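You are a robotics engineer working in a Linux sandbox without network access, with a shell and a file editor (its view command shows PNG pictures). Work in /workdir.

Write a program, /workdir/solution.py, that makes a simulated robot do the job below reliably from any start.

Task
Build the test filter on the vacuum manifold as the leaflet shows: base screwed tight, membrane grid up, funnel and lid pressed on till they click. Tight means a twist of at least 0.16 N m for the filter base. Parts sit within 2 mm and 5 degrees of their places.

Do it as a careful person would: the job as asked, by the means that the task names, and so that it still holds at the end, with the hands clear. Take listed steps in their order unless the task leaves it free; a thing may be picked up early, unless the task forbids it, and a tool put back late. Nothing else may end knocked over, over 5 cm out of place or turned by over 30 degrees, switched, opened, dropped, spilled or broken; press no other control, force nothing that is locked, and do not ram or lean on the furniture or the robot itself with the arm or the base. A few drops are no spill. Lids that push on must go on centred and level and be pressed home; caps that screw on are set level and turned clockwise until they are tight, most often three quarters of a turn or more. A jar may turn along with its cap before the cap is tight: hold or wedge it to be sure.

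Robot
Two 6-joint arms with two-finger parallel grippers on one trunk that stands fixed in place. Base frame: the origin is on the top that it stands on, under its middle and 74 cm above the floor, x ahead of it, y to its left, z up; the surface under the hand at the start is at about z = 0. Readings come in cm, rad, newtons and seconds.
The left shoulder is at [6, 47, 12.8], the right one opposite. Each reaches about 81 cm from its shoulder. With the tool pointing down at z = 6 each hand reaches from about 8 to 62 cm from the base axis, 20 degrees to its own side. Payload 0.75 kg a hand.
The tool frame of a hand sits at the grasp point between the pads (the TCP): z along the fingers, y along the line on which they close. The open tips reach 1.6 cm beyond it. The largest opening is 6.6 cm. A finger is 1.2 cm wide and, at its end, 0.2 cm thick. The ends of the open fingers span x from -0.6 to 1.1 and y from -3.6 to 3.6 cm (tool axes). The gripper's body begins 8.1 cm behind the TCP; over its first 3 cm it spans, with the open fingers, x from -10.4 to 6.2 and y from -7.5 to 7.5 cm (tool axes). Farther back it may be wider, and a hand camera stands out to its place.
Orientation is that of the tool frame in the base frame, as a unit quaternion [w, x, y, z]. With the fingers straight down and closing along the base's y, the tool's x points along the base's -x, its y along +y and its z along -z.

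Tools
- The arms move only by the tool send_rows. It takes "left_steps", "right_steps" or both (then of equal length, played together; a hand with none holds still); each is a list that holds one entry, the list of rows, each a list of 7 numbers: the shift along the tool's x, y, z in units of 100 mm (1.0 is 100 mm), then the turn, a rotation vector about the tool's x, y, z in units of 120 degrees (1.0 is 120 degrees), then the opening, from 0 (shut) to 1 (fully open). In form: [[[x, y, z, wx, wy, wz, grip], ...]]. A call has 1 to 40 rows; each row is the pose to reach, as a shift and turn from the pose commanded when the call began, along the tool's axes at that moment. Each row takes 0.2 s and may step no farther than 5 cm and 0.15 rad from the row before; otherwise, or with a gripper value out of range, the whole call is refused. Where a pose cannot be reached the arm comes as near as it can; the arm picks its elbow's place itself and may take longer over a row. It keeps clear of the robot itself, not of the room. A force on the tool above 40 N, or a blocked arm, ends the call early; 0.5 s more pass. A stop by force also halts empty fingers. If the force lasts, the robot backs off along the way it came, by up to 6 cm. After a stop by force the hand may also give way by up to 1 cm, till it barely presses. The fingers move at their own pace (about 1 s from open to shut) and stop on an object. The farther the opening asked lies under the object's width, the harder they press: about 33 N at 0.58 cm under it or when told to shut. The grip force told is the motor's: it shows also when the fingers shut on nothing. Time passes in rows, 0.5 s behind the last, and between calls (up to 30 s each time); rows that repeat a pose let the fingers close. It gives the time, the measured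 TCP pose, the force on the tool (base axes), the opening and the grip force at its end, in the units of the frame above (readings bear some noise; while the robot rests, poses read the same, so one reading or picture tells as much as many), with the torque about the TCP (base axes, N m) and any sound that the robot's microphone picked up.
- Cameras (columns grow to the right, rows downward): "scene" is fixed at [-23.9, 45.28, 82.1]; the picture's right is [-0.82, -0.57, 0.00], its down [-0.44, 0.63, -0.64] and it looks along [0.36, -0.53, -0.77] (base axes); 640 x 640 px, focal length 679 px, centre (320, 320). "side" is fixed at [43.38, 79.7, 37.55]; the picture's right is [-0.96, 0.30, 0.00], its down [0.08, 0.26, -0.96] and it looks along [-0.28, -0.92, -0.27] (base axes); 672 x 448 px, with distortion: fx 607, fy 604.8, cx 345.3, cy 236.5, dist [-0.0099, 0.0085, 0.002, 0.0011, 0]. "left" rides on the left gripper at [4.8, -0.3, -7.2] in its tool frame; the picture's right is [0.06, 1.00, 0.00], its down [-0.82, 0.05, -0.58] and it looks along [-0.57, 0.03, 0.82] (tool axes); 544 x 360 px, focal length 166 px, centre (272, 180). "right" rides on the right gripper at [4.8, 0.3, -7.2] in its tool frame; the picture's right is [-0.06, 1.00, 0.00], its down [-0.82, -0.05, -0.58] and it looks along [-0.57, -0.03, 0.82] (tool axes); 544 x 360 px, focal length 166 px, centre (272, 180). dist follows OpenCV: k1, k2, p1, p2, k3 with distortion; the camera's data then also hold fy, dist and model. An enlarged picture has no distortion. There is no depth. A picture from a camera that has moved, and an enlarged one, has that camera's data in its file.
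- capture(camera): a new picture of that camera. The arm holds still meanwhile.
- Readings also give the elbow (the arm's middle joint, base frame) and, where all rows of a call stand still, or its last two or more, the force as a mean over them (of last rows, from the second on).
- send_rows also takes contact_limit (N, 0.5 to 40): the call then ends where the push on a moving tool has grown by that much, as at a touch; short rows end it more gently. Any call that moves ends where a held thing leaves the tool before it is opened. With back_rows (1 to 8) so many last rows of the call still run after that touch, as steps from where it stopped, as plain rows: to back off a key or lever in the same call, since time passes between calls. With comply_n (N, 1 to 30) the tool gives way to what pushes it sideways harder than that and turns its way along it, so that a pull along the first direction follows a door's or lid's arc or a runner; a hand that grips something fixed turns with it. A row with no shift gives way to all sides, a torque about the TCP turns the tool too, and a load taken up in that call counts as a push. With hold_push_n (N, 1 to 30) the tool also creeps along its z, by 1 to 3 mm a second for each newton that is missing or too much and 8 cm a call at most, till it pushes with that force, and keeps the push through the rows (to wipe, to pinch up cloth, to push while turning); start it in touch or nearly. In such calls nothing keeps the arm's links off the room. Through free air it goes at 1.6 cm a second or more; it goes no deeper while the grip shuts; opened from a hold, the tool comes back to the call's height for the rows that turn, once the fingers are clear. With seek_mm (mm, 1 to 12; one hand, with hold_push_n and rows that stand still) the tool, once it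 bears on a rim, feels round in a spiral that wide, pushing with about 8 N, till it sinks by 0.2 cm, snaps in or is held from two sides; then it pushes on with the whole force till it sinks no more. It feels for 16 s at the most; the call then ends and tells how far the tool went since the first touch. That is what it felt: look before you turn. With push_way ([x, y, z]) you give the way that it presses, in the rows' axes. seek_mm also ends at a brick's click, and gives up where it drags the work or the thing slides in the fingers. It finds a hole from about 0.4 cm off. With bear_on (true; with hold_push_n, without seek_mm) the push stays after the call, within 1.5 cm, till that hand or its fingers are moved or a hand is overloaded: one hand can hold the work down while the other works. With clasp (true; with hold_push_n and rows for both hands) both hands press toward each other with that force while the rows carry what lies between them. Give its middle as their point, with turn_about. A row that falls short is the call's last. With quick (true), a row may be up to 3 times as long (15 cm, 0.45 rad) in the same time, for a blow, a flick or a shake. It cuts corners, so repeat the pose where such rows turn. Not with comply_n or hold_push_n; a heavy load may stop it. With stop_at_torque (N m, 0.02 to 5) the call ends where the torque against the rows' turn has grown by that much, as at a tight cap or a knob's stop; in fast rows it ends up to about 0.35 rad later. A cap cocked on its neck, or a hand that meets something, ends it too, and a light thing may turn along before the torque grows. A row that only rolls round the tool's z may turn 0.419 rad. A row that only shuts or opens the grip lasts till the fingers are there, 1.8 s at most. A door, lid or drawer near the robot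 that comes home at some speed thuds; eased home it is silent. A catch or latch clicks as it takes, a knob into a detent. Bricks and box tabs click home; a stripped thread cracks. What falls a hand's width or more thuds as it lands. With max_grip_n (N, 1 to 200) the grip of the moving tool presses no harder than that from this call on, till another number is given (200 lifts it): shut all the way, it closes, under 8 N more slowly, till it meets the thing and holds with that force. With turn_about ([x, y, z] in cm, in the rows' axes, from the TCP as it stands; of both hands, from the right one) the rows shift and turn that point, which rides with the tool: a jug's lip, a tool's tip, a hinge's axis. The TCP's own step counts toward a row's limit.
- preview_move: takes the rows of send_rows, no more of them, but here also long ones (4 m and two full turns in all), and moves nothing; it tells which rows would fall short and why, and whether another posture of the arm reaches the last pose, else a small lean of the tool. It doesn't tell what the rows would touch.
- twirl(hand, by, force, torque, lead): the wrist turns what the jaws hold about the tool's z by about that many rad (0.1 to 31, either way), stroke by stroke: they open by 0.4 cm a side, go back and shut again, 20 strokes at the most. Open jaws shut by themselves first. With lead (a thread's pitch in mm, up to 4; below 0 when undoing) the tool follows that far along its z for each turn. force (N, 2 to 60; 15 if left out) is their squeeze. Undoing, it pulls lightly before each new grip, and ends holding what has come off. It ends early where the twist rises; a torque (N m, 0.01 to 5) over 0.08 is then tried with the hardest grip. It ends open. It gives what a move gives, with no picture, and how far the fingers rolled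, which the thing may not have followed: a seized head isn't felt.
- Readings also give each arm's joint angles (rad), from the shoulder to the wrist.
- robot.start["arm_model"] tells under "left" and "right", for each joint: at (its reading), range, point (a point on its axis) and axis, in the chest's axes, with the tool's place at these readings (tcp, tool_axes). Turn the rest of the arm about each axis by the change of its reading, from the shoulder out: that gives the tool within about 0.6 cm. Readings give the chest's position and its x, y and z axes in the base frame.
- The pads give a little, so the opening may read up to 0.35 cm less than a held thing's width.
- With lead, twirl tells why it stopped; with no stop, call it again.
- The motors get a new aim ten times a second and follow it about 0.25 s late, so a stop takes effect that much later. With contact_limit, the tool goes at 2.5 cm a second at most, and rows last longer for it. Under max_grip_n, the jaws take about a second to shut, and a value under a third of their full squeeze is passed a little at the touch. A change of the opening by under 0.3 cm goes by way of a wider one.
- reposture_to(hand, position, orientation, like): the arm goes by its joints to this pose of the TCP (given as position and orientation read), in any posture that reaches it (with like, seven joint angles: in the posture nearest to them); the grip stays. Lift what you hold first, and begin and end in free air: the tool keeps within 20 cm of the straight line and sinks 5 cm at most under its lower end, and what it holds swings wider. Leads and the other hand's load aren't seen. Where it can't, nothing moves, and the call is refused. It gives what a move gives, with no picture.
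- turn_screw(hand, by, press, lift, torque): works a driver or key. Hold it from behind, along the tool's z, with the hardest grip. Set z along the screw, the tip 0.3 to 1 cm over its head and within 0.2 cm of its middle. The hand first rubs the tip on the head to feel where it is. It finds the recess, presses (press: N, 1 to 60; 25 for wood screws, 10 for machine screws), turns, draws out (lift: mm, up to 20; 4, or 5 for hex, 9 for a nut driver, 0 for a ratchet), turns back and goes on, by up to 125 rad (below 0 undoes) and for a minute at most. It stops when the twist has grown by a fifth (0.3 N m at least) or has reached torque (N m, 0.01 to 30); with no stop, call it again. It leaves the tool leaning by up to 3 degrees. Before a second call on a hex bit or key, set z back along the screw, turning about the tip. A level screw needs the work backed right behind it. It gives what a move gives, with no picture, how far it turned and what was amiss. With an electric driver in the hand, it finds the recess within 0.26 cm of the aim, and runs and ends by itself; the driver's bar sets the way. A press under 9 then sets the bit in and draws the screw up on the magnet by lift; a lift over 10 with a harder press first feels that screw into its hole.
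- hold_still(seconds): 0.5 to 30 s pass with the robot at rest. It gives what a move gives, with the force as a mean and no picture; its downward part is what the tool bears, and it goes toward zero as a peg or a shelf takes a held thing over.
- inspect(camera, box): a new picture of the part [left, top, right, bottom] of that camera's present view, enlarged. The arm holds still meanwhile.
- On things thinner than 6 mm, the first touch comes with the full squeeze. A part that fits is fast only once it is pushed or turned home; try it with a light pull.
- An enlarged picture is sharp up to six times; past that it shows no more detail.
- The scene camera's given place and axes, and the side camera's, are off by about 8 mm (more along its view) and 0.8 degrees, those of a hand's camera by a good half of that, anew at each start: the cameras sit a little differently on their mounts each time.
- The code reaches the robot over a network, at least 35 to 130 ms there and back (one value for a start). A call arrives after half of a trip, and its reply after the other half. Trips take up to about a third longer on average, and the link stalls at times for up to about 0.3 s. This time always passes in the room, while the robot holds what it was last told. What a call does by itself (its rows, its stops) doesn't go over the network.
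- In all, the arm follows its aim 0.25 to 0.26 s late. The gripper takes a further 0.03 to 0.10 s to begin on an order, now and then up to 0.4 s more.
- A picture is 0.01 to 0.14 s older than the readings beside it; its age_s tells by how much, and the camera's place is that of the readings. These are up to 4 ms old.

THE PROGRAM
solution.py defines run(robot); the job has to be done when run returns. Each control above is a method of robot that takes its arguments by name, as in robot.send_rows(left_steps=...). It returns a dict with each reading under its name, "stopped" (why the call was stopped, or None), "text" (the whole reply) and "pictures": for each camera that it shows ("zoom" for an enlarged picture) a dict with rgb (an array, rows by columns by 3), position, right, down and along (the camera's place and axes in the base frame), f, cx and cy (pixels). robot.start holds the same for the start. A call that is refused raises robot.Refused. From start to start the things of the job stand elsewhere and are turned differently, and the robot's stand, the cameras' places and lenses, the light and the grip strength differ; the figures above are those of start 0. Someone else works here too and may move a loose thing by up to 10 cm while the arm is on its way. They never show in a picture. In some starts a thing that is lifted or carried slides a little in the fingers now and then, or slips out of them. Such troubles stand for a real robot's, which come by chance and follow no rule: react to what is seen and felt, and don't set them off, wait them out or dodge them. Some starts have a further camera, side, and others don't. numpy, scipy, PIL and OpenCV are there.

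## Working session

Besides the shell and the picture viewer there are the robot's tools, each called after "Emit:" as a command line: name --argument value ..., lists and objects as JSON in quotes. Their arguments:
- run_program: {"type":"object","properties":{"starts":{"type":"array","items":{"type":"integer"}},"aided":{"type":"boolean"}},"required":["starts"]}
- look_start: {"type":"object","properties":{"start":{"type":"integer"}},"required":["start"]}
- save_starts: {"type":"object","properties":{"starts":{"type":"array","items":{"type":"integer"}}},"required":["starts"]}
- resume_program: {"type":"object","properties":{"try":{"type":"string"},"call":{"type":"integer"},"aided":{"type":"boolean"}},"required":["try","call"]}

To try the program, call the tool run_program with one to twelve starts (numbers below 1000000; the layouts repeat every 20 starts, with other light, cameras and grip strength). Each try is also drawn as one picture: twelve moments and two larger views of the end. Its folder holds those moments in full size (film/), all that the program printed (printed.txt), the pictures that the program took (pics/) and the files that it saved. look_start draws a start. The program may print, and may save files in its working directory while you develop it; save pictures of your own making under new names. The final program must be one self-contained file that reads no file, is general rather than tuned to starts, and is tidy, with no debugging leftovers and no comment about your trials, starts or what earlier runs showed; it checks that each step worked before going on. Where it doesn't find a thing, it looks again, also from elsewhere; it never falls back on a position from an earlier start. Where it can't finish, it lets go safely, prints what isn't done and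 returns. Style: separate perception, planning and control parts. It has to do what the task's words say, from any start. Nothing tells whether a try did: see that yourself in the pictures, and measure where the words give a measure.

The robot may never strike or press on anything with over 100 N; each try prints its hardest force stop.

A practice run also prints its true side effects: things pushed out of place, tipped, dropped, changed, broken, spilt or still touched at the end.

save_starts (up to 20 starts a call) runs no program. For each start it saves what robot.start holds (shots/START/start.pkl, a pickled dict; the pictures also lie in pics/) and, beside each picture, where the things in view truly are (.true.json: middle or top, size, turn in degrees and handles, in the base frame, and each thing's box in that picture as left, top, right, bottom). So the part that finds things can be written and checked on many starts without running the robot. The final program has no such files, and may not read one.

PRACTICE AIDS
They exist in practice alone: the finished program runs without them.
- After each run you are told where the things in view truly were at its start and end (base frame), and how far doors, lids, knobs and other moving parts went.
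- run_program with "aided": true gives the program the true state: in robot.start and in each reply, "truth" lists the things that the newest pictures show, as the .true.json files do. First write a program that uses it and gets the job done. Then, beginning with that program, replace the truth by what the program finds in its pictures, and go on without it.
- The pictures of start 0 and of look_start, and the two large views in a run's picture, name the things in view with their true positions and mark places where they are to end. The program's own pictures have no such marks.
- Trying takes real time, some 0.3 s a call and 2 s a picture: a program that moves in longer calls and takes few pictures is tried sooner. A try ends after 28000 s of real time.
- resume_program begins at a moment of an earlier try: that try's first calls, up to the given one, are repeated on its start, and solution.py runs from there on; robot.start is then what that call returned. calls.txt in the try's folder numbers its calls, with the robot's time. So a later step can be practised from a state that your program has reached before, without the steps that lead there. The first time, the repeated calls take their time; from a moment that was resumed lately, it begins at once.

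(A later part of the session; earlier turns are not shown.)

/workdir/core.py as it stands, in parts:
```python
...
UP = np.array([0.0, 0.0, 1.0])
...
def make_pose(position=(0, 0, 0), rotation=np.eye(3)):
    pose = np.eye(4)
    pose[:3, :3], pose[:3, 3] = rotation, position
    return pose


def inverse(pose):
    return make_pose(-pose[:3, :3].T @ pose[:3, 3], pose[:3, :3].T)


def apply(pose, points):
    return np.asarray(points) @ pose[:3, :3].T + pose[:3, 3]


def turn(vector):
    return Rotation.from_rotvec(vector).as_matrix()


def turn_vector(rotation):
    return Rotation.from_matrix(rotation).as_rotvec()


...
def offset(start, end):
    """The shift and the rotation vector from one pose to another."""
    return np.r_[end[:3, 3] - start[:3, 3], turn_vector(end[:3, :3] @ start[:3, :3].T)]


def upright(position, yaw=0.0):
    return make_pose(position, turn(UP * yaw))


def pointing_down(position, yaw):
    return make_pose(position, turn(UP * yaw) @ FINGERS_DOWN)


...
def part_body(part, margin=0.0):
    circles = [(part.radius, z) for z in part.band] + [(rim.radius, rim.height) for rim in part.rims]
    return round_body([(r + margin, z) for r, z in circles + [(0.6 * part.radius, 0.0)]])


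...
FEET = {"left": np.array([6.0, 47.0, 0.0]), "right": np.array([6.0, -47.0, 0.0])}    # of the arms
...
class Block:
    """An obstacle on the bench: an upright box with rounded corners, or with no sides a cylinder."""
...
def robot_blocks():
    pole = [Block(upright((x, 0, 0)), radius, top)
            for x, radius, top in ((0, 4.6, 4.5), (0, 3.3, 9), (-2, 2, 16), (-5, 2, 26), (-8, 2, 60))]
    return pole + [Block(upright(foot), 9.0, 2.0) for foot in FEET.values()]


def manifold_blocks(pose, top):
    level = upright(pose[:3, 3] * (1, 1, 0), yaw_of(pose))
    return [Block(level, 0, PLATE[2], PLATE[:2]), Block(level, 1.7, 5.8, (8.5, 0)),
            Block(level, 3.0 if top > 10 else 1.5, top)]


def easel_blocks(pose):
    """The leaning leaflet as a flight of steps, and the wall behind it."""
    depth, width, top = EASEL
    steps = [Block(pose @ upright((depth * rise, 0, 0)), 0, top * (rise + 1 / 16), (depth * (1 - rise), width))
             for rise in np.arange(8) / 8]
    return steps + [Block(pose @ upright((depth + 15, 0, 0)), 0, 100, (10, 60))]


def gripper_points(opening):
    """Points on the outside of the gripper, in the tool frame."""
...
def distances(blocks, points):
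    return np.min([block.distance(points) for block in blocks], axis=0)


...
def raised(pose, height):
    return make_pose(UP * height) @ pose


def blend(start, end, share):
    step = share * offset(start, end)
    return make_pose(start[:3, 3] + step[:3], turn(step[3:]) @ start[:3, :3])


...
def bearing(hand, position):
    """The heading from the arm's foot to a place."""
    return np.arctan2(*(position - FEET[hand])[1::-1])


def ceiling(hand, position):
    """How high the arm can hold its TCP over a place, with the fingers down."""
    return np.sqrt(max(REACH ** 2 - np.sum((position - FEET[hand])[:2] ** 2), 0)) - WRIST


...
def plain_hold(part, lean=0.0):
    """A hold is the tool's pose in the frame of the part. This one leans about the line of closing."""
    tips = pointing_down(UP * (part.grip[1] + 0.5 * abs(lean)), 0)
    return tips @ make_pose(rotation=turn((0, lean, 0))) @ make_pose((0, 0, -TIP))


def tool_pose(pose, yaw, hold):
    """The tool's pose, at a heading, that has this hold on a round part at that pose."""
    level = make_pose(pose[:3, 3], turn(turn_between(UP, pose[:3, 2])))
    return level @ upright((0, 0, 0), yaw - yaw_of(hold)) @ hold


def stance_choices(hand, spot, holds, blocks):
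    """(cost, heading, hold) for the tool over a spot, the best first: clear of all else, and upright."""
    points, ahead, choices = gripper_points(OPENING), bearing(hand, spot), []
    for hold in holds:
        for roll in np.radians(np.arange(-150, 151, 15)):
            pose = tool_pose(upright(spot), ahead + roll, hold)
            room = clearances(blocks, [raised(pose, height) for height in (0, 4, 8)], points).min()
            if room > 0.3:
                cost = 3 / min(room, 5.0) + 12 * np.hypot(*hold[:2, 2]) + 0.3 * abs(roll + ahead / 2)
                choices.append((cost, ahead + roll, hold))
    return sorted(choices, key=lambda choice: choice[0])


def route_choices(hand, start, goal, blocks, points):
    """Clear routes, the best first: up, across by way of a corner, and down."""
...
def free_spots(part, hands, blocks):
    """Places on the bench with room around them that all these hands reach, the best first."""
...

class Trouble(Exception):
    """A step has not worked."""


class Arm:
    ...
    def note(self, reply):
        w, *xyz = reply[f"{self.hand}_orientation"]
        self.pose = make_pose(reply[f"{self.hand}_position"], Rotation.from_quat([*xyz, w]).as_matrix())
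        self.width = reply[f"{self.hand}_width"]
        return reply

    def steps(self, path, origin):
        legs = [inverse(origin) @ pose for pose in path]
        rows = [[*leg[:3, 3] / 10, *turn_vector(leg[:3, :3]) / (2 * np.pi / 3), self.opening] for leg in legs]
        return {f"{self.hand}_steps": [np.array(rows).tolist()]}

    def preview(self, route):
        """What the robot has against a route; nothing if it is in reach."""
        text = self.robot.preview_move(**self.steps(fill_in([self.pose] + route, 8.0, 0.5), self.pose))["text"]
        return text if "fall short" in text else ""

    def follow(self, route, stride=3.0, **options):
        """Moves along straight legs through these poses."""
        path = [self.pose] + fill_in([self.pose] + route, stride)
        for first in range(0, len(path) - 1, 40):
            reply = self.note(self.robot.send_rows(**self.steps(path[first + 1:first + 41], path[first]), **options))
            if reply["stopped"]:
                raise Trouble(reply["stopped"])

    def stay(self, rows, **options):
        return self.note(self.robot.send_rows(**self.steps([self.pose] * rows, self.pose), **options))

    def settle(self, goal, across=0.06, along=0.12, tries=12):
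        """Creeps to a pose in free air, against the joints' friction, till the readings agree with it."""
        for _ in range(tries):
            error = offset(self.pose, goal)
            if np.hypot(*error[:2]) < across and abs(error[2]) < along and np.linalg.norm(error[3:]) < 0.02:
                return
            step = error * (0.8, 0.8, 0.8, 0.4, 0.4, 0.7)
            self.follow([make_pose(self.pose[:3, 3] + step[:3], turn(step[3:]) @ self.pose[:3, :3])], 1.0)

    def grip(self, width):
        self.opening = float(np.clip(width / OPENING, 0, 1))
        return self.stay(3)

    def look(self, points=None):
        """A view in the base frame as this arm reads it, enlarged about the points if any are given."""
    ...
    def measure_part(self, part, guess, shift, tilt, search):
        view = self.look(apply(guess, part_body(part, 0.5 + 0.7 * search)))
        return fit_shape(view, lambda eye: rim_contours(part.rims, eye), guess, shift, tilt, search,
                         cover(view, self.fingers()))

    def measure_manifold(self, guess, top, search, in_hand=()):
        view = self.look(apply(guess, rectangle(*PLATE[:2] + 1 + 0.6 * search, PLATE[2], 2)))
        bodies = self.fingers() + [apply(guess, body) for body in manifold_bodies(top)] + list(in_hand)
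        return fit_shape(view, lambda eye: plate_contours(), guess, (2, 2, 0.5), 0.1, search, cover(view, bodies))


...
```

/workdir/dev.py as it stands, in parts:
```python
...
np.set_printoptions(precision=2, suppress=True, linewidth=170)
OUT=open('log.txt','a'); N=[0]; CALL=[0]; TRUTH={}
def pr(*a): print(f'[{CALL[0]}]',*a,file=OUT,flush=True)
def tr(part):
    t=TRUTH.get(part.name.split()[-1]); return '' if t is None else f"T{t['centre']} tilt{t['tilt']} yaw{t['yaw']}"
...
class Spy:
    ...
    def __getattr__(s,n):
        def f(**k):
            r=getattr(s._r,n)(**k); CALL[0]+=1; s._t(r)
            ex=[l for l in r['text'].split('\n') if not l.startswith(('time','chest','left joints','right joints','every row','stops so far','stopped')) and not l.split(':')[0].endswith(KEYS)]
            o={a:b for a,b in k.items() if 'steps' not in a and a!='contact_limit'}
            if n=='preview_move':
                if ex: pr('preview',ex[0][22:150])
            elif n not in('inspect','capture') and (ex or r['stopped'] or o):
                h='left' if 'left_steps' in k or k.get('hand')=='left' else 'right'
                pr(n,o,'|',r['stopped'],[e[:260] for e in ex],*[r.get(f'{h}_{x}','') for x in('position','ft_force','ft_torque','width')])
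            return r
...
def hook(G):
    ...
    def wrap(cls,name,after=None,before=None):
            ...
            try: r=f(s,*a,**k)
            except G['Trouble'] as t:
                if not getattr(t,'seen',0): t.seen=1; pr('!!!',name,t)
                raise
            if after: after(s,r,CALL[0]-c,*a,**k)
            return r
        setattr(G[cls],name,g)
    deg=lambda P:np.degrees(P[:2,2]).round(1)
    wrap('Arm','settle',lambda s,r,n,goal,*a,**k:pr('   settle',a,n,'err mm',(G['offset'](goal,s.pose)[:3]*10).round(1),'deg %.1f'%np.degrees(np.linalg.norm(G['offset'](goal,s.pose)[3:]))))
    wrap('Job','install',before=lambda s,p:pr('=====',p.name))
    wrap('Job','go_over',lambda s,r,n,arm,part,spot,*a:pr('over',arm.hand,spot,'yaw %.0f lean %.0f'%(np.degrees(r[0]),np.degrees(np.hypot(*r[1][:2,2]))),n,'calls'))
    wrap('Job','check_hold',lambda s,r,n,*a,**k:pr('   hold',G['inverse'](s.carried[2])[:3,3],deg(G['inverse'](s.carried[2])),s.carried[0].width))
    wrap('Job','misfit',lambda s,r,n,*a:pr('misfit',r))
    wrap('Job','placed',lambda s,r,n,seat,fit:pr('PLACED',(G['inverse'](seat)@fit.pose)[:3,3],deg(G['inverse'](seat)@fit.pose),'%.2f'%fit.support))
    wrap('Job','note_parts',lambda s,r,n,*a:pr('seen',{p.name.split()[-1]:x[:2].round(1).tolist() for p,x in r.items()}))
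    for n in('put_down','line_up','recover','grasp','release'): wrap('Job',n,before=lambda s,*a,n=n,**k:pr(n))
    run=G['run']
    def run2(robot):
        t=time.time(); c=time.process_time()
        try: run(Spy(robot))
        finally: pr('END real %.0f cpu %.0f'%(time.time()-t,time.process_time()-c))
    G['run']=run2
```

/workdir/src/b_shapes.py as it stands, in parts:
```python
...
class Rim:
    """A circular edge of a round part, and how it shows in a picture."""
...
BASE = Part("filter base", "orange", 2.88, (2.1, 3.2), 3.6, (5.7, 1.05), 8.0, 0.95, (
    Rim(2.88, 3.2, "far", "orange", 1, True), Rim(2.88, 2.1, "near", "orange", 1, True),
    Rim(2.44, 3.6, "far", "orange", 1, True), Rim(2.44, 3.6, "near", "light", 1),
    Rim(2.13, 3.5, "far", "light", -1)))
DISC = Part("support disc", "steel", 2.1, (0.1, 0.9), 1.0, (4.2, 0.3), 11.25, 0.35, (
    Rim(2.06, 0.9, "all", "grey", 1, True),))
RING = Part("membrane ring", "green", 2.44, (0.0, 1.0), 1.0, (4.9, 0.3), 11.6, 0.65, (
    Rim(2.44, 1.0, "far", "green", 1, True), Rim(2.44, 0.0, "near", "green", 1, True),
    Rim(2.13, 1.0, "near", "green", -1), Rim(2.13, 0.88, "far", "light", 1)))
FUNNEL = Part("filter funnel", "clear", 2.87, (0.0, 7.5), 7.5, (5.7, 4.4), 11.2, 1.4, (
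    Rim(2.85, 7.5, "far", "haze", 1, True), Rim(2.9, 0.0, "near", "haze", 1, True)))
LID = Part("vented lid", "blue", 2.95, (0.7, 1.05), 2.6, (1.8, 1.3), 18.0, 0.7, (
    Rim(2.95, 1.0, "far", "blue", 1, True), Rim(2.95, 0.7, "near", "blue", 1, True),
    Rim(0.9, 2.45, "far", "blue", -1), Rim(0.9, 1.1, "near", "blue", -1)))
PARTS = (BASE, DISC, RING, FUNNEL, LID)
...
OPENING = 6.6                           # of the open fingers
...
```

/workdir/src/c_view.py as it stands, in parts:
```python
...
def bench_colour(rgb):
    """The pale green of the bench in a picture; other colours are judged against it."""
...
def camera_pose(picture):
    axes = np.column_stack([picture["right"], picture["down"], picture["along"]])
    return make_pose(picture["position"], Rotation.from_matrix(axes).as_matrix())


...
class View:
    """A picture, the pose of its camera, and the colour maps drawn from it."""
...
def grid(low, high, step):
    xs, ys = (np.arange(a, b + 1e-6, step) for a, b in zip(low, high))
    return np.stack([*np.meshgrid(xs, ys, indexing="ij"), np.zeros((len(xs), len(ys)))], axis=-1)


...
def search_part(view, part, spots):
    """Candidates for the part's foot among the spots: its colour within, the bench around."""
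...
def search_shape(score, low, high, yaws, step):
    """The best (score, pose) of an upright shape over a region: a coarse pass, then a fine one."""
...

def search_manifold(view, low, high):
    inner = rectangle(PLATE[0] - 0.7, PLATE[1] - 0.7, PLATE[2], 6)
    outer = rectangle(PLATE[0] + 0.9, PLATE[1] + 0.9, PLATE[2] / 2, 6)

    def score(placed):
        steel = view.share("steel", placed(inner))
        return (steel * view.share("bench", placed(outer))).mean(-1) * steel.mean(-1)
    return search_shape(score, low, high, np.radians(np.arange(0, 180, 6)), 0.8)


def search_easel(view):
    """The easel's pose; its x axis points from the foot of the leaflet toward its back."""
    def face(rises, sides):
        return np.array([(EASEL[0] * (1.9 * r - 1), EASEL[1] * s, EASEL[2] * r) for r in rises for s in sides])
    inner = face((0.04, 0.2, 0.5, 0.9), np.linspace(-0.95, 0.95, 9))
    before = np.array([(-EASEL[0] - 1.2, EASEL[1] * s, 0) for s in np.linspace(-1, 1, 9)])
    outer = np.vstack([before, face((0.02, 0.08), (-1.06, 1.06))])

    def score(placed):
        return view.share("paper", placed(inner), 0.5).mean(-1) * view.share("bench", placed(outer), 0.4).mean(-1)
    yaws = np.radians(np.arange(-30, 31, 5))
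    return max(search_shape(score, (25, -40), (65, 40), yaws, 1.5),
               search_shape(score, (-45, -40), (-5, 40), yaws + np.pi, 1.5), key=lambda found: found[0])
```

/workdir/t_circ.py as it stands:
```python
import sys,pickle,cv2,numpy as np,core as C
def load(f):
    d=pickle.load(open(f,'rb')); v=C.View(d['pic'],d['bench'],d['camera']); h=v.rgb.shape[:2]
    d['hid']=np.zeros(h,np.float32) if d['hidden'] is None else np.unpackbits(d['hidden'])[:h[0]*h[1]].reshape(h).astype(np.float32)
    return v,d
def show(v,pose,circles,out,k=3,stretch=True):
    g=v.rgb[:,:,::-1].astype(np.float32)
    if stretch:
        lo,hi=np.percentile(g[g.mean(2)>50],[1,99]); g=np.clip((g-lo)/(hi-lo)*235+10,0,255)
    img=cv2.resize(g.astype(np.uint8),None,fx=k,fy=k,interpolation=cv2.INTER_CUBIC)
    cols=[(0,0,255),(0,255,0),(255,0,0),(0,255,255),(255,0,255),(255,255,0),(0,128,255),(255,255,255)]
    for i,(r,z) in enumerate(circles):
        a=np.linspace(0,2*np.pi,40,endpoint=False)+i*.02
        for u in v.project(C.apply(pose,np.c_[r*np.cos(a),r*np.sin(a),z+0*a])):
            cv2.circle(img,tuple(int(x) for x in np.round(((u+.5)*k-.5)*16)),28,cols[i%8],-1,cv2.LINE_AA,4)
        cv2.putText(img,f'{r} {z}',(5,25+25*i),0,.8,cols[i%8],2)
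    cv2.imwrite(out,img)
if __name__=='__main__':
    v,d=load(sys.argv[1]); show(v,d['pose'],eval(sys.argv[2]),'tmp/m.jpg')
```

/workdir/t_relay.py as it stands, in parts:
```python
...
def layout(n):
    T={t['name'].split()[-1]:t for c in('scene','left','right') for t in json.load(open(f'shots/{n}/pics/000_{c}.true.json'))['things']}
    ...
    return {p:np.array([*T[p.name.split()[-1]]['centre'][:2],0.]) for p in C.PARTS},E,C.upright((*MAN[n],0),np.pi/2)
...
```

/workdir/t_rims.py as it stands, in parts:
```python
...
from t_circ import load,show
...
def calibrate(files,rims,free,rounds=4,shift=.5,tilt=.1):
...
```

```bash
cd /workdir
python3 - <<'E'
import re
p='src/b_shapes.py'; s=open(p).read()
s=s.replace('''    Rim(2.85, 7.5, "far", "haze", 1, True), Rim(2.9, 0.0, "near", "haze", 1, True)))''','''    Rim(2.85, 7.5, "far", "haze", 1, True), Rim(2.87, 0.0, "near", "haze", 1, True),
    Rim(2.85, 7.5, "near", "light", 1), Rim(2.53, 7.4, "near", "light", -1), Rim(2.63, 7.5, "far", "light", -1),
    Rim(2.15, 1.6, "far", "light", -1), Rim(2.54, 1.64, "far", "light", 1)))''')
open(p,'w').write(s)
p='src/e_plan.py'; s=open(p).read()
s=s.replace("+ 0.3 * abs(roll + ahead / 2)","+ 0.5 * abs(roll)")
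open(p,'w').write(s)
p='src/f_arm.py'; s=open(p).read()
a=s.index('    def steps('); b=s.index('    def preview(')
s=s[:a]+'''    def steps(self, path, origin):
        rows, last = [], np.zeros(3)
        for leg in (inverse(origin) @ pose for pose in path):
            vector = turn_vector(leg[:3, :3])
            if np.linalg.norm(vector - last) > np.pi:       # more than half a turn from the origin
                vector *= 1 - 2 * np.pi / np.linalg.norm(vector)
            rows.append([*leg[:3, 3] / 10, *vector / (2 * np.pi / 3), self.opening])
            last = vector
        return {f"{self.hand}_steps": [np.array(rows).tolist()]}

'''+s[b:]
a=s.index('    def settle('); b=s.index('    def grip(')
s=s[:a]+'''    def settle(self, goal, across=0.08, along=0.12, stride=0.5):
        """Creeps to a pose, against the joints' friction, till the readings agree with it.

        It rises or sinks in short strides, and only while it is in line with the goal.
        """
        start, asked = self.pose[2, 3], 0.0
        for _ in range(14 + int(abs(goal[2, 3] - start) / stride)):
            error = offset(self.pose, goal)
            aside = np.hypot(*error[:2])
            if aside < across and abs(error[2]) < along and np.linalg.norm(error[3:]) < 0.02:
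                return
            step = error * (0.8, 0.8, 0.8, 0.4, 0.4, 0.7)
            step[2] = np.clip(step[2], -stride, stride) * (aside < across + 0.12)
            asked += step[2]
            if self.pose[2, 3] - start - asked > SLACK:
                return
            self.follow([make_pose(self.pose[:3, 3] + step[:3], turn(step[3:]) @ self.pose[:3, :3])], 1.0)

    def guide(self, aim, gaps, across):
        """Comes down to each of these heights over a goal that aim() measures anew at each."""
        goal = aim()
        for gap in gaps:
            for _ in range(3):
                self.settle(over(goal, self.pose, gap), across + 0.03 * gap, 0.12 + 0.1 * gap)
                goal = aim()
                if np.hypot(*offset(self.pose, over(goal, self.pose, gap))[:2]) < 2 * across + 0.03 * gap:
                    break

'''+s[b:]
s=s.replace('''class Trouble(''','''SLACK = 2.6        # the most by which the joints' friction lets the tool trail its command


class Trouble(''')
open(p,'w').write(s)
E
cat > src/g_job.py <<'E'
# ======================================================================================
# The job
# ======================================================================================

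LOOKOUTS = (((22, 32), 45), ((24, 20), -140), ((20, 12), 100), ((26, 26), -40))    # place and roll (degrees)
BENCH = grid((-8, -48), (44, 48), 0.4)


class Job:
    def __init__(self, robot):
        self.robot = robot
        self.arms = {hand: Arm(robot, hand) for hand in FEET}
        self.builder = None                 # the arm nearer to the manifold
        self.loose = list(PARTS)
        self.spots = {}                     # where the loose parts were last seen
        self.misses = []                    # (part, spot) where a close look has found nothing
        self.manifold = None                # its pose, as the building arm reads it
        self.easel = []
        self.top = 9.0                      # of what stands on the manifold
        self.scene_shift = np.eye(4)
        self.carried = None                 # (arm, part, hold)

    # ---- knowing the bench ------------------------------------------------------------

    def fixtures(self):
        return robot_blocks() + ([] if self.manifold is None else manifold_blocks(self.manifold, self.top))

    def blocks(self, without=None):
        return self.fixtures() + self.easel + [
            Block(upright(spot), part.radius, part.height) for part, spot in self.spots.items() if part is not without]

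    def scene(self, picture=None):
        picture = picture or self.robot.capture(camera="scene")["pictures"]["scene"]
        return View(picture, bench_colour(picture["rgb"]), self.scene_shift @ camera_pose(picture))

    def note_parts(self, view, spots=BENCH):
        """Notes where this view shows loose parts, and gives those."""
        seen = {}
        for part in (BASE, LID, RING, FUNNEL, DISC):
            if part in self.loose and not (self.carried and self.carried[1] is part):
                taken = list(seen.values()) + [spot for missed, spot in self.misses if missed is part]
                for score, spot in search_part(view, part, spots):
                    known = part in self.spots and np.linalg.norm(spot - self.spots[part]) > 4
                    if (score > (0.45 if known else 0.2) and distances(self.fixtures(), spot) > 0.5
                            and distances(self.easel, spot) > -1 and all(np.linalg.norm(spot - other) > 3 for other in taken)):
                        seen[part] = spot
                        break
        self.spots.update(seen)
        return seen

    def nearer_arm(self, pose):
        return self.arms["left" if pose[1, 3] > 0 else "right"]

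    def prepare(self):
        for arm in self.arms.values():
            arm.follow([make_pose((-4, 0, 4)) @ arm.pose, arm.home])
            if not arm.calibrate():
                raise Trouble(f"the {arm.hand} camera does not show the fingertips")
        view = self.scene()
        manifold, easel = search_manifold(view), search_easel(view)
        self.easel, guess = easel_blocks(easel), manifold
        for _ in range(3):
            self.builder = arm = self.nearer_arm(guess)
            self.clear_away(arm)
            self.travel(arm, pointing_down(guess[:3, 3] * (1, 1, 0) + (1, 0, 21), 0))
            close_view = arm.look()
            fit = arm.measure_manifold(search_manifold(close_view), self.top, 2.0)
            guess = fit.pose
            if fit.support > 0.7 and self.nearer_arm(guess) is arm:
                break
        else:
            raise Trouble("the manifold was not found")
        self.manifold = guess
        shift = (guess[:3, 3] - manifold[:3, 3]) * (1, 1, 0)
        self.scene_shift = make_pose(shift * (np.linalg.norm(shift) < 7))
        self.easel, view.camera = easel_blocks(self.scene_shift @ easel), self.scene_shift @ view.camera
        for view in (self.scene(self.robot.start["pictures"]["scene"]), view, close_view):
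            self.note_parts(view)

    def locate(self, part):
        """Where a loose part lies; if that is not known, looks from above and then with each hand."""
        if part not in self.spots:
            self.note_parts(self.scene())
        if part not in self.spots:
            self.clear_away()
            self.note_parts(self.scene())
        for (x, y), roll in LOOKOUTS:
            for hand, side in (("left", 1), ("right", -1)):
                if part in self.spots:
                    return self.spots[part]
                place = np.array([x, side * y, 22.0])
                self.clear_away(self.arms[hand])
                self.travel(self.arms[hand], pointing_down(place, bearing(hand, place) - side * np.radians(roll)))
                self.note_parts(self.arms[hand].look())
        if part not in self.spots:
            self.misses = []
            raise Trouble("it was not found")
        return self.spots[part]

    # ---- moving about -----------------------------------------------------------------

    def find_route(self, arm, goal, onward=(), without=None, tries=8):
        points = gripper_points(arm.width)
        if self.carried and self.carried[0] is arm:
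            points = np.vstack([points, apply(inverse(self.carried[2]), part_body(self.carried[1])[::3])])
        for route in route_choices(arm.hand, arm.pose, goal, self.blocks(without), points)[:tries]:
            objection = arm.preview(route + list(onward))
            if not objection:
                return route
            if onward and "no clear posture" in objection:
                break
        return None

    def travel(self, arm, goal):
        route = self.find_route(arm, goal, tries=20)
        if route is None:
            raise Trouble(f"the {arm.hand} arm has no clear route")
        arm.follow(route, 2.0 if self.carried else 3.5)

    def clear_away(self, keep=None):
        for arm in self.arms.values():
            if arm is not keep and np.linalg.norm(offset(arm.pose, arm.home)[:3]) > 4:
                self.travel(arm, arm.home)

    def go_over(self, arm, part, spot, holds, height):
        """Brings the tool over a spot where it can come down with one of the holds; gives heading and hold."""
        self.clear_away(arm)
        for _, yaw, hold in stance_choices(arm.hand, spot, holds, self.blocks(part)):
            down = tool_pose(upright(spot), yaw, hold)
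            above = raised(down, min(height, ceiling(arm.hand, spot) + 1 - down[2, 3]))
            route = self.find_route(arm, above, [down, raised(down, -0.5)])
            if route:
                arm.follow(route, 2.0 if self.carried else 3.5)
                return yaw, hold
        raise Trouble("no clear way down to the bench")

    # ---- picking up and putting down --------------------------------------------------

    def choose_arm(self, part, spot):
        if ceiling(self.builder.hand, spot) > part.height + 6:
            return self.builder
        return max(self.arms.values(), key=lambda arm: ceiling(arm.hand, spot))

    def pick(self, part):
        spot = self.locate(part)
        arm = self.choose_arm(part, spot)
        arm.grip(part.grip[0] + 2.4)
        holds = [plain_hold(part, lean) for lean in np.radians([0, 10, -10, 20, -20])]
        del self.spots[part]
        self.misses.append((part, spot))
        yaw, hold = self.go_over(arm, part, spot, holds, part.height - part.grip[1] + 6)
        if part not in self.glance(arm, part, self.misses.pop()[1]):
            self.misses.append((part, spot))
            raise Trouble("it is not where it was seen")
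        if np.linalg.norm(self.spots[part] - spot) > 2.5:
            raise Trouble("it has been moved")
        guess = upright(self.spots.pop(part))
        self.grasp(arm, part, arm.measure_part(part, guess, (1.5, 1.5, 0.3), 0.05, 1.0).pose, yaw, hold)

    def glance(self, arm, part, spot):
        return self.note_parts(arm.look(), grid(spot[:2] - 14, spot[:2] + 14, 0.25))

    def grasp(self, arm, part, pose, yaw, hold):
        """Comes down round a part that is in view, grips it and lifts it clear."""
        def aim():
            nonlocal pose
            fit = arm.measure_part(part, pose, 0.5, 0.03, 0.6)
            if fit.support < 0.35:
                raise Trouble("it is not seen clearly")
            pose = fit.pose
            return tool_pose(pose, yaw, hold)

        clear = part.height - part.grip[1]
        arm.follow([over(tool_pose(pose, yaw, hold), arm.pose, clear + 2.0)], 1.0, contact_limit=20)
        arm.guide(aim, [clear + 0.7] + [clear - 1.3] * (clear > 2) + [0.0], 0.08)
        arm.grip(0)
        if abs(arm.width - part.grip[0] + 0.15) > 0.4:
            raise Trouble("the fingers have missed it")
        self.carried = arm, part, inverse(pose) @ arm.pose
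        arm.settle(raised(arm.pose, 2), 0.4, 0.6, 1.0)
        self.check_hold()

    def check_hold(self):
        """Measures how the carried part lies in the fingers now."""
        arm, part, hold = self.carried
        fit = arm.measure_part(part, arm.pose @ inverse(hold), 0.3, 0.03, 0.6)
        if fit.support < 0.3 or arm.width < part.grip[0] - 0.8:
            raise Trouble("it is not in the fingers as it was")
        self.carried = arm, part, inverse(fit.pose) @ arm.pose
        return self.carried[2]

    def release(self):
        (arm, part, _), self.carried = self.carried, None
        arm.grip(part.grip[0] + 2.4)
        arm.settle(raised(arm.pose, part.height - part.grip[1] + 1.5), 0.2, 0.6)

    def put_down(self):
        """Stands the carried part on a free spot that the building arm reaches."""
        arm, part, hold = self.carried
        spot = free_spots(part, {arm.hand, self.builder.hand}, self.blocks())[0]
        yaw, _ = self.go_over(arm, part, spot, [hold], 3)
        arm.settle(tool_pose(upright(spot + UP * 0.8), yaw, self.check_hold()), 0.3, 0.3, 1.0)
        arm.stay(6, hold_push_n=2)
        self.release()
        self.spots[part] = spot

    # ---- building ---------------------------------------------------------------------

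    def measure_seat(self, part, search=0.6):
        arm = self.builder
        in_hand = [apply(arm.pose @ inverse(self.carried[2]), part_body(part))] if self.carried else []
        fit = arm.measure_manifold(self.manifold, self.top, search, in_hand)
        if fit.support < 0.6:
            raise Trouble("the manifold is not seen clearly")
        self.manifold = fit.pose
        return fit.pose @ make_pose(UP * part.seat)

    def set_on(self):
        """Lowers the carried part, centred and level, till it rests on its seat."""
        arm, part, hold = self.carried

        def aim():
            hold = self.check_hold()
            return tool_pose(self.measure_seat(part) @ make_pose(UP * part.entry), 0, hold)

        self.travel(arm, tool_pose(self.manifold @ make_pose(UP * (part.seat + part.entry + 3)), 0, hold))
        self.measure_seat(part, 2.0)
        arm.guide(aim, (1.0, 0.25), 0.05)
        self.misfit()
        arm.stay(8, hold_push_n=3)
        self.misfit()

    def misfit(self):
        """Where the carried part's foot is, as seen from its seat."""
        arm, part, _ = self.carried
        hold = self.check_hold()
        return (inverse(self.measure_seat(part)) @ arm.pose @ inverse(hold))[:3, 3]

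    def screw_tight(self):
        arm = self.builder
        arm.note(self.robot.twirl(hand=arm.hand, by=14.0, force=15, torque=0.25, lead=3.0))

    def press_home(self):
        for push in (8, 14, 20, 26, 30):
            reply = self.builder.stay(8, hold_push_n=push)
            self.misfit()
            if "click" in reply["text"]:
                break

    def install(self, part):
        while True:
            self.pick(part)
            arm, _, hold = self.carried
            if arm is self.builder and np.hypot(*hold[:2, 2]) < 0.07:
                break
            self.put_down()
        self.set_on()
        if part is BASE:
            self.screw_tight()
        elif part in (FUNNEL, LID):
            self.press_home()
        self.release()
        self.loose.remove(part)
        self.top = part.seat + part.height
        arm.follow([pointing_down(arm.pose[:3, 3], 0)])
        seat = self.measure_seat(part)
        self.placed(seat, arm.measure_part(part, seat, 0.5, 0.06, 0.6))

    def placed(self, seat, fit):
        pass

    def recover(self, part):
        for arm in self.arms.values():
            if not self.carried and arm.pose[2, 3] < 12:
                arm.grip(OPENING)
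                arm.settle(raised(arm.pose, 3), 0.3, 0.6)
                arm.follow([raised(arm.pose, 3)])
                if part not in self.spots:
                    self.glance(arm, part, arm.pose[:3, 3])

    def build(self):
        self.prepare()
        for part in list(self.loose):
            for _ in range(6):
                try:
                    self.install(part)
                    break
                except Trouble as trouble:
                    print(f"{part.name}: {trouble}")
                    if self.carried or part not in self.loose:
                        raise
                    self.recover(part)
            else:
                raise Trouble("gave up")
        self.clear_away()


def run(robot):
    Job(robot).build()
E
python3 - <<'E'
p='src/e_plan.py'; s=open(p).read()
s=s.replace('''def blend(start''','''def over(goal, pose, gap):
    """The tool's pose at a gap above a goal, for a tool that comes straight down from this pose.

    The arm misreads its tilt, so what stands upright seems to lean: the tool keeps to the place
    where the goal's axis passes its present height.
    """
    height = pose[2, 3] - goal[2, 3]
    slant = goal[:3, 2] / goal[2, 2] - UP
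    return make_pose(UP * gap + height * slant * (np.linalg.norm(slant) < 0.12)) @ goal


def blend(start''')
open(p,'w').write(s)
p='src/c_view.py'; s=open(p).read()
s=s.replace("def search_manifold(view, low, high):","def search_manifold(view):").replace("return search_shape(score, low, high, np.radians(np.arange(0, 180, 6)), 0.8)","return search_shape(score, (6, -20), (32, 20), np.radians(np.arange(0, 180, 6)), 0.8)[1]").replace("key=lambda found: found[0])\n\n\n# ====","key=lambda found: found[0])[1]\n\n\n# ====")
s=s.replace("key=lambda found: found[0])\n","key=lambda found: found[0])[1]\n")
open(p,'w').write(s)
p='dev.py'; s=open(p).read()
s=s.replace("""            if n=='preview_move':
                if ex: pr('preview',ex[0][22:150])""","""            if n=='twirl': pr('TWIRL',[l for l in r['text'].split('\\n') if not l.startswith(('left','right','chest'))],[k for k in r if not k.startswith(('left','right','chest'))])
            if n=='preview_move':
                if ex: pr('preview',ex[0][22:100])""")
s=s.replace("""    wrap('Job','install',before=lambda s,p:pr('=====',p.name))""","""    names={p.name:p for p in G['PARTS']}
    def save(s,p):
        pr('=====',p.name)
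        st={k:v for k,v in s.__dict__.items() if k not in('robot','arms','builder','loose','spots','misses','easel','carried')}
        pickle.dump(dict(plain=st,builder=s.builder.hand,loose=[p.name for p in s.loose],spots={p.name:x for p,x in s.spots.items()},easel=[b.__dict__ for b in s.easel],start=dict(s.robot.start),
            arms={h:{k:getattr(a,k) for k in('camera','bench','opening')} for h,a in s.arms.items()}),open(f'state_{CALL[0]}.pk','wb'))
    def restore(s):
        st=STATE[0]; s.__dict__.update(st['plain']); s.builder=s.arms[st['builder']]; s.loose=[names[n] for n in st['loose']]; s.spots={names[n]:x for n,x in st['spots'].items()}; s.easel=[G['Block'](**b) for b in st['easel']]
        for h,a in s.arms.items(): a.__dict__.update(st['arms'][h]); a.note(STATE[1]); a.look()
    wrap('Job','install',before=save)""")
s=s.replace("""        try: run(Spy(robot))""","""        spy=Spy(robot)
        if robot.start['time']>0:
            STATE[:]=pickle.load(open(open('/workdir/resume.cfg').read().strip(),'rb')),robot.start; spy.start=STATE[0]['start']; G['Job'].prepare=restore
        try: run(spy)""")
s=s.replace("TRUTH={}","TRUTH={}; STATE=[]",1)
s=s.replace("('put_down','line_up','recover','grasp','release')","('put_down','set_on','recover','grasp','release')")
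s=s.replace("pr('   settle',a,n,","pr('   settle',n,")
s=s.replace("""pr('misfit',r))""","""pr('misfit',r,tr(s.carried[1])))""")
open(p,'w').write(s)
E
cat > lg <<'E'
#!/bin/bash
# brief log: ./lg runs/NNN_startS [extra-regex]
grep -aE "=====|!!!|PLACED|misfit|heard|over |END|put_down|twirl|TWIRL|recover|${2:-zzzz}" $1/log.txt | cut -c1-${W:-170}
E
chmod +x lg; ./mk.sh hooks.py; grep -n "found\[0\]" core.py
```

```text
311:               search_shape(score, (-45, -40), (-5, 40), yaws + np.pi, 1.5), key=lambda found: found[0])[1]
```

Emit:
run_program --starts '[0,3,7,14]' --aided true

```text
start 0: the program ran to its end; ended at 561 s after 552 calls; force stops 0; side effects: none; picture: runs/013_start0/film.png
truly, at the start (base frame, cm): support disc middle [31.2, 22.0, 0.5], turned 89.0 degrees; membrane ring middle [16.1, -36.8, 0.5], turned -167.0 degrees; filter base middle [28.6, -19.3, 1.8], turned 140.0 degrees; filter funnel middle [28.5, 1.0, 3.8], turned 145.0 degrees; vented lid middle [10.1, 32.0, 1.3], turned 159.0 degrees; leaflet middle [51.2, -4.2, 13.3], turned -89.0 degrees
truly, at the end (base frame, cm): support disc middle [18.0, -5.0, 11.6], turned -55.0 degrees; membrane ring middle [18.0, -5.1, 12.0], turned 145.0 degrees; filter base middle [18.0, -5.0, 9.7], turned 96.0 degrees; filter funnel middle [18.0, -5.0, 15.0], turned 80.0 degrees; vented lid middle [18.0, -5.0, 19.4], turned 113.0 degrees

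start 3: the program crashed; ended at 446 s after 448 calls; force stops 0; side effects: test funnel is still touched; picture: runs/013_start3/film.png
truly, at the start (base frame, cm): support disc middle [30.8, 11.8, 0.5], turned 0.0 degrees; membrane ring middle [12.6, -25.7, 0.5], turned 63.0 degrees; filter base middle [29.6, -10.3, 1.8], turned -116.0 degrees; filter funnel middle [9.5, 32.3, 3.8], turned 40.0 degrees; vented lid middle [0.6, 20.4, 1.3], turned -17.0 degrees; leaflet middle [48.9, -1.4, 13.3], turned -89.0 degrees
truly, at the end (base frame, cm): support disc middle [18.0, 5.0, 11.8], turned 173.0 degrees; membrane ring middle [18.0, 4.9, 12.1], turned 116.0 degrees; filter base middle [18.0, 5.0, 9.9], turned 91.0 degrees; filter funnel middle [17.8, 4.5, 20.3], turned 117.0 degrees; vented lid middle [0.6, 20.4, 1.3], turned -17.0 degrees; leaflet middle [48.9, -1.4, 13.3], turned -89.0 degrees
support disc: it is not seen clearly
membrane ring: it has been moved
filter funnel: it is not in the fingers as it was
Traceback (most recent call last):
  File "/workdir/dev.py", line 83, in run2
    try: run(spy)
         ~~~^^^^^
  File "solution.py", line 1071, in run
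    Job(robot).build()
    ~~~~~~~~~~~~~~~~^^
  File "solution.py", line 1058, in build
    self.install(part)
    ~~~~~~~~~~~~^^^^^^
  File "/workdir/dev.py", line 52, in g
    try: r=f(s,*a,**k)
           ~^^^^^^^^^^
  File "solution.py", line 1029, in install
    self.set_on()
    ~~~~~~~~~~~^^
  File "/workdir/dev.py", line 52, in g
    try: r=f(s,*a,**k)
           ~^^^^^^^^^^
  File "solution.py", line 1000, in set_on
    arm.guide(aim, (1.0, 0.25), 0.05)
    ~~~~~~~~~^^^^^^^^^^^^^^^^^^^^^^^^
  File "solution.py", line 728, in guide
    goal = aim()
  File "solution.py", line 995, in aim
    hold = self.check_hold()
  File "/workdir/dev.py", line 52, in g
    try: r=f(s,*a,**k)
           ~^^^^^^^^^^
  File "solution.py", line 960, in check_hold
    raise Trouble("it is not in the fingers as it was")
<run_path>.Trouble: it is not in the fingers as it was

start 7: the program crashed; ended at 451 s after 466 calls; force stops 0; side effects: test funnel is still touched; picture: runs/013_start7/film.png
truly, at the start (base frame, cm): support disc middle [15.5, -33.2, 0.5], turned 70.0 degrees; membrane ring middle [30.1, 22.3, 0.5], turned 76.0 degrees; filter base middle [20.6, 4.8, 1.8], turned 36.0 degrees; filter funnel middle [28.2, -21.6, 3.8], turned -65.0 degrees; vented lid middle [30.2, -8.8, 1.3], turned 12.0 degrees
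truly, at the end (base frame, cm): support disc middle [12.0, 5.0, 11.6], turned -177.0 degrees; membrane ring middle [12.0, 5.0, 12.0], turned 117.0 degrees; filter base middle [12.0, 5.0, 9.7], turned -101.0 degrees; filter funnel middle [12.0, 5.0, 14.9], turned 13.0 degrees; vented lid middle [30.2, -8.8, 1.3], turned 12.0 degrees; leaflet middle [-17.4, -7.4, 13.3], turned 90.0 degrees
support disc: it is not seen clearly
filter funnel: it is not in the fingers as it was
Traceback (most recent call last):
  File "/workdir/dev.py", line 83, in run2
    try: run(spy)
         ~~~^^^^^
  File "solution.py", line 1071, in run
    Job(robot).build()
    ~~~~~~~~~~~~~~~~^^
  File "solution.py", line 1058, in build
    self.install(part)
    ~~~~~~~~~~~~^^^^^^
  File "/workdir/dev.py", line 52, in g
    try: r=f(s,*a,**k)
           ~^^^^^^^^^^
  File "solution.py", line 1033, in install
    self.press_home()
    ~~~~~~~~~~~~~~~^^
  File "solution.py", line 1018, in press_home
    self.misfit()
    ~~~~~~~~~~~^^
  File "/workdir/dev.py", line 52, in g
    try: r=f(s,*a,**k)
           ~^^^^^^^^^^
  File "solution.py", line 1008, in misfit
    hold = self.check_hold()
  File "/workdir/dev.py", line 52, in g
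    try: r=f(s,*a,**k)
           ~^^^^^^^^^^
  File "solution.py", line 960, in check_hold
    raise Trouble("it is not in the fingers as it was")
<run_path>.Trouble: it is not in the fingers as it was

start 14: the program ran to its end; ended at 487 s after 530 calls; force stops 0; side effects: none; picture: runs/013_start14/film.png
truly, at the start (base frame, cm): support disc middle [10.3, 6.3, 0.5], turned 103.0 degrees; membrane ring middle [18.9, -41.1, 0.5], turned -3.0 degrees; filter base middle [25.1, -23.9, 1.8], turned -106.0 degrees; filter funnel middle [11.9, 24.0, 3.8], turned -71.0 degrees; vented lid middle [22.7, 10.4, 1.3], turned -148.0 degrees; leaflet middle [46.3, -11.5, 13.3], turned -87.0 degrees
truly, at the end (base frame, cm): support disc middle [18.0, -5.0, 11.7], turned -22.0 degrees; membrane ring middle [18.0, -5.0, 12.1], turned -5.0 degrees; filter base middle [18.0, -5.0, 9.8], turned -55.0 degrees; filter funnel middle [18.0, -5.0, 15.1], turned -176.0 degrees; vented lid middle [18.0, -5.0, 19.4], turned 112.0 degrees; leaflet middle [46.3, -11.5, 13.3], turned -87.0 degrees
filter funnel: it has been moved
```

```bash
cd /workdir; W=230 ./lg runs/013_start0 'hold_push' | grep -v "^.[0-9]*. over"; echo; W=150 ./lg runs/013_start14 | grep -E "===|PLACED|misfit|heard"
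```

```text
[11] ===== filter base
[61] misfit [ 0.03 -0.05  1.04] T[18.0, -5.0, 10.8] tilt0 yaw86.0
[62] send_rows {'hold_push_n': 3} | None [] [17.7, -4.31, 11.24] [0.5, -1.3, 11.4] [-0.39, 0.16, 0.02] 5.44
[64] misfit [ 0.26 -0.11  0.63] T[18.0, -4.8, 10.4] tilt0 yaw86.0
[65] TWIRL ['time: 124.8', 'fingers rolled: 6.213', 'strokes: 4'] ['stopped', 'text', 'time', 'fingers rolled', 'strokes', 'truth', 'pictures']
[65] twirl {'hand': 'right', 'by': 14.0, 'force': 15, 'torque': 0.25, 'lead': 3.0} | None ['fingers rolled: 6.213', 'strokes: 4'] [17.57, -4.64, 10.91] [2.5, 6.0, 2.7] [-0.29, 0.05, 0.05] 6.59
[79] PLACED [ 0.03 -0.03  0.04] [-0.1 -0.3] 0.91
[79] ===== support disc
[108] put_down
[117] send_rows {'hold_push_n': 2} | None [] [8.02, 9.06, 2.19] [-0.4, -2.3, 4.4] [0.27, -0.05, -0.05] 4.04
[221] misfit [-0.06  0.06  0.57] T[18.0, -5.1, 12.1] tilt1 yaw-57.0
[222] send_rows {'hold_push_n': 3} | None [] [17.69, -4.37, 13.28] [1.4, 2.0, 13.2] [-0.31, -0.01, 0.04] 4.0
[224] misfit [0.15 0.04 0.33] T[18.1, -4.9, 11.8] tilt2 yaw-57.0
[234] PLACED [0.03 0.09 0.28] [-0.   0.8] 0.88
[234] ===== membrane ring
[276] misfit [-0.04 -0.04  0.75] T[18.0, -5.1, 12.8] tilt0 yaw140.0
[277] send_rows {'hold_push_n': 3} | None [] [17.59, -4.54, 13.52] [-1.1, 1.0, 12.5] [-0.63, -0.03, -0.02] 4.77
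[279] misfit [-0.02 -0.04 -0.01] T[17.9, -5.0, 12.0] tilt1 yaw140.0
[291] PLACED [0.01 0.01 0.01] [0.2 0.6] 0.88
[291] ===== filter funnel
[382] misfit [-0.1   0.03  1.56] T[18.1, -5.1, 16.0] tilt1 yaw79.0
[383] send_rows {'hold_push_n': 3} | None [] [17.78, -4.39, 17.64] [3.0, 9.8, 4.3] [-0.41, 0.16, 0.0] 5.59
[385] misfit [ 0.17 -0.04  0.58] T[18.1, -4.9, 15.3] tilt1 yaw78.0
[386] send_rows {'hold_push_n': 8} | None ['heard: snap'] [17.69, -4.59, 17.28] [1.7, 5.2, 12.5] [-1.24, 0.24, 0.03] 5.59
[388] misfit [0.09 0.05 0.22] T[18.0, -5.0, 14.9] tilt1 yaw78.0
[389] send_rows {'hold_push_n': 14} | None [] [17.66, -4.58, 17.2] [1.1, 4.6, 17.5] [-1.31, 0.26, 0.04] 5.6
[391] misfit [0.12 0.04 0.18] T[18.0, -5.0, 14.9] tilt0 yaw78.0
[392] send_rows {'hold_push_n': 20} | None [] [17.65, -4.58, 17.16] [0.3, -1.3, 23.7] [-1.36, 0.3, 0.05] 5.63
[394] misfit [0.15 0.04 0.17] T[18.0, -5.0, 14.9] tilt0 yaw78.0
[395] send_rows {'hold_push_n': 26} | None [] [17.65, -4.55, 17.11] [-0.7, -2.6, 30.3] [-1.34, 0.32, 0.05] 5.63
[397] misfit [0.13 0.03 0.16] T[18.0, -5.0, 14.9] tilt0 yaw78.0
[398] send_rows {'hold_push_n': 30} | None [] [17.65, -4.56, 16.98] [-0.7, -5.7, 33.0] [-1.2, 0.29, 0.02] 5.66
[400] misfit [0.06 0.04 0.11] T[18.0, -5.0, 14.9] tilt0 yaw78.0
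[420] PLACED [0.06 0.04 0.26] [ 0.  -0.3] 0.48
[420] ===== vented lid
[444] put_down
[452] send_rows {'hold_push_n': 2} | None [] [30.45, 1.45, 2.92] [2.2, -3.2, 6.1] [0.27, 0.18, -0.01] 1.63
[513] misfit [-0.05 -0.01  0.96] T[17.8, -5.1, 20.2] tilt1 yaw111.0
[514] send_rows {'hold_push_n': 3} | None [] [17.46, -4.48, 20.91] [3.7, 9.1, 10.2] [-0.36, 0.1, 0.0] 1.66
[516] misfit [ 0.03 -0.09  0.08] T[17.9, -5.0, 19.3] tilt1 yaw111.0
[517] send_rows {'hold_push_n': 8} | None [] [17.45, -4.49, 20.91] [2.7, 7.2, 13.1] [-0.39, 0.2, 0.05] 1.66
[519] misfit [ 0.07 -0.09  0.08] T[17.9, -5.0, 19.3] tilt1 yaw111.0
[520] send_rows {'hold_push_n': 14} | None ['heard: snap'] [17.51, -4.57, 20.84] [2.7, 7.4, 18.7] [-0.83, 0.15, -0.08] 1.66
[522] misfit [ 0.05 -0.12 -0.  ] T[18.0, -5.0, 19.3] tilt0 yaw111.0
[523] send_rows {'hold_push_n': 20} | None [] [17.5, -4.59, 20.86] [3.6, 4.5, 25.0] [-1.06, 0.2, -0.02] 1.67
[525] misfit [ 0.07 -0.12  0.  ] T[18.0, -5.0, 19.3] tilt0 yaw111.0
[526] send_rows {'hold_push_n': 26} | None [] [17.49, -4.59, 20.87] [3.0, 3.8, 31.7] [-1.18, 0.26, -0.05] 1.68
[528] misfit [ 0.03 -0.11 -0.  ] T[18.0, -5.0, 19.3] tilt0 yaw111.0
[529] send_rows {'hold_push_n': 30} | None [] [17.48, -4.6, 20.88] [1.4, 0.9, 33.6] [-1.08, 0.24, -0.04] 1.69
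[531] misfit [ 0.03 -0.12 -0.  ] T[18.0, -5.0, 19.3] tilt0 yaw111.0
[532] send_rows {} | None ["right hand out of reach, approached as far as the arm can: row 1 (row 1: the arm can't take that pose from this posture; short by 0.0 cm and 0.07 rad)", 'heard: pop'] [17.45, -4.56, 21.07] [0.4, 1.8, 1.
[550] PLACED [-0.04 -0.1   0.09] [-0.3 -1.1] 0.99
[552] END real 711 cpu 17

[11] ===== filter base
[67] misfit [-0.02 -0.02  1.17] T[18.0, -5.0, 10.9] tilt0 yaw-151.0
[70] misfit [0.03 0.   0.22] T[18.0, -5.0, 9.9] tilt0 yaw-151.0
[85] PLACED [ 0.01 -0.01  0.11] [-0.1 -0.2] 0.92
[85] ===== support disc
[146] misfit [-0.08  0.04  0.72] T[18.1, -5.1, 12.2] tilt0 yaw-31.0
[149] misfit [-0.02  0.06  0.25] T[18.0, -5.0, 11.7] tilt0 yaw-31.0
[160] PLACED [0.   0.06 0.29] [-0.2  0.7] 0.84
[160] ===== membrane ring
[201] misfit [-0.07 -0.02  0.97] T[18.0, -5.1, 13.0] tilt0 yaw-15.0
[204] misfit [-0.06 -0.02  0.05] T[18.0, -5.1, 12.1] tilt0 yaw-16.0
[214] PLACED [-0.09 -0.    0.06] [0.  0.5] 0.91
[214] ===== filter funnel
[220] ===== filter funnel
[354] misfit [ 0.07 -0.11  1.88] T[18.2, -5.0, 16.3] tilt1 yaw176.0
[357] misfit [ 0.22 -0.15  1.89] T[18.3, -4.9, 16.3] tilt1 yaw176.0
[360] misfit [ 0.2  -0.17  1.87] T[18.3, -4.9, 16.3] tilt1 yaw176.0
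[363] misfit [ 0.21 -0.16  1.85] T[18.3, -4.9, 16.3] tilt2 yaw175.0
[366] misfit [ 0.24 -0.2   1.78] T[18.5, -4.8, 16.2] tilt3 yaw175.0
[367] send_rows {'hold_push_n': 26} | None ['heard: snap'] [18.6, -5.04, 17.09] [-3.3, -3.5, 30.0] [-0.84, 0.3, 0.01] 5.66
[369] misfit [0.04 0.23 0.47] T[18.0, -5.0, 14.9] tilt0 yaw173.0
[372] misfit [0.07 0.05 0.46] T[18.0, -5.0, 14.9] tilt0 yaw173.0
[388] PLACED [0.06 0.03 0.24] [ 0.2 -0.3] 0.51
[388] ===== vented lid
[492] misfit [-0.07  0.01  1.05] T[17.9, -5.1, 20.3] tilt1 yaw101.0
[495] misfit [ 0.01 -0.03  0.15] T[18.0, -5.1, 19.4] tilt1 yaw101.0
[498] misfit [ 0.03 -0.07  0.14] T[18.0, -5.0, 19.4] tilt1 yaw101.0
[499] send_rows {'hold_push_n': 14} | None ['heard: snap'] [18.48, -5.13, 20.95] [2.1, 9.4, 18.0] [-0.68, 0.21, -0.05] 1.66
[501] misfit [ 0.08 -0.07  0.06] T[18.0, -5.0, 19.3] tilt1 yaw101.0
[504] misfit [ 0.08 -0.08  0.06] T[18.0, -5.0, 19.3] tilt1 yaw101.0
[507] misfit [ 0.08 -0.08  0.06] T[18.0, -5.0, 19.3] tilt1 yaw101.0
[510] misfit [ 0.07 -0.07  0.06] T[18.0, -5.0, 19.3] tilt1 yaw101.0
[515] send_rows {} | None ['heard: pop'] [18.5, -4.71, 21.08] [-1.9, -1.3, 9.5] [-0.05, 0.07, -0.07] 4.16
[528] PLACED [ 0.11 -0.11  0.19] [ 0.1 -0.5] 1.00
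```

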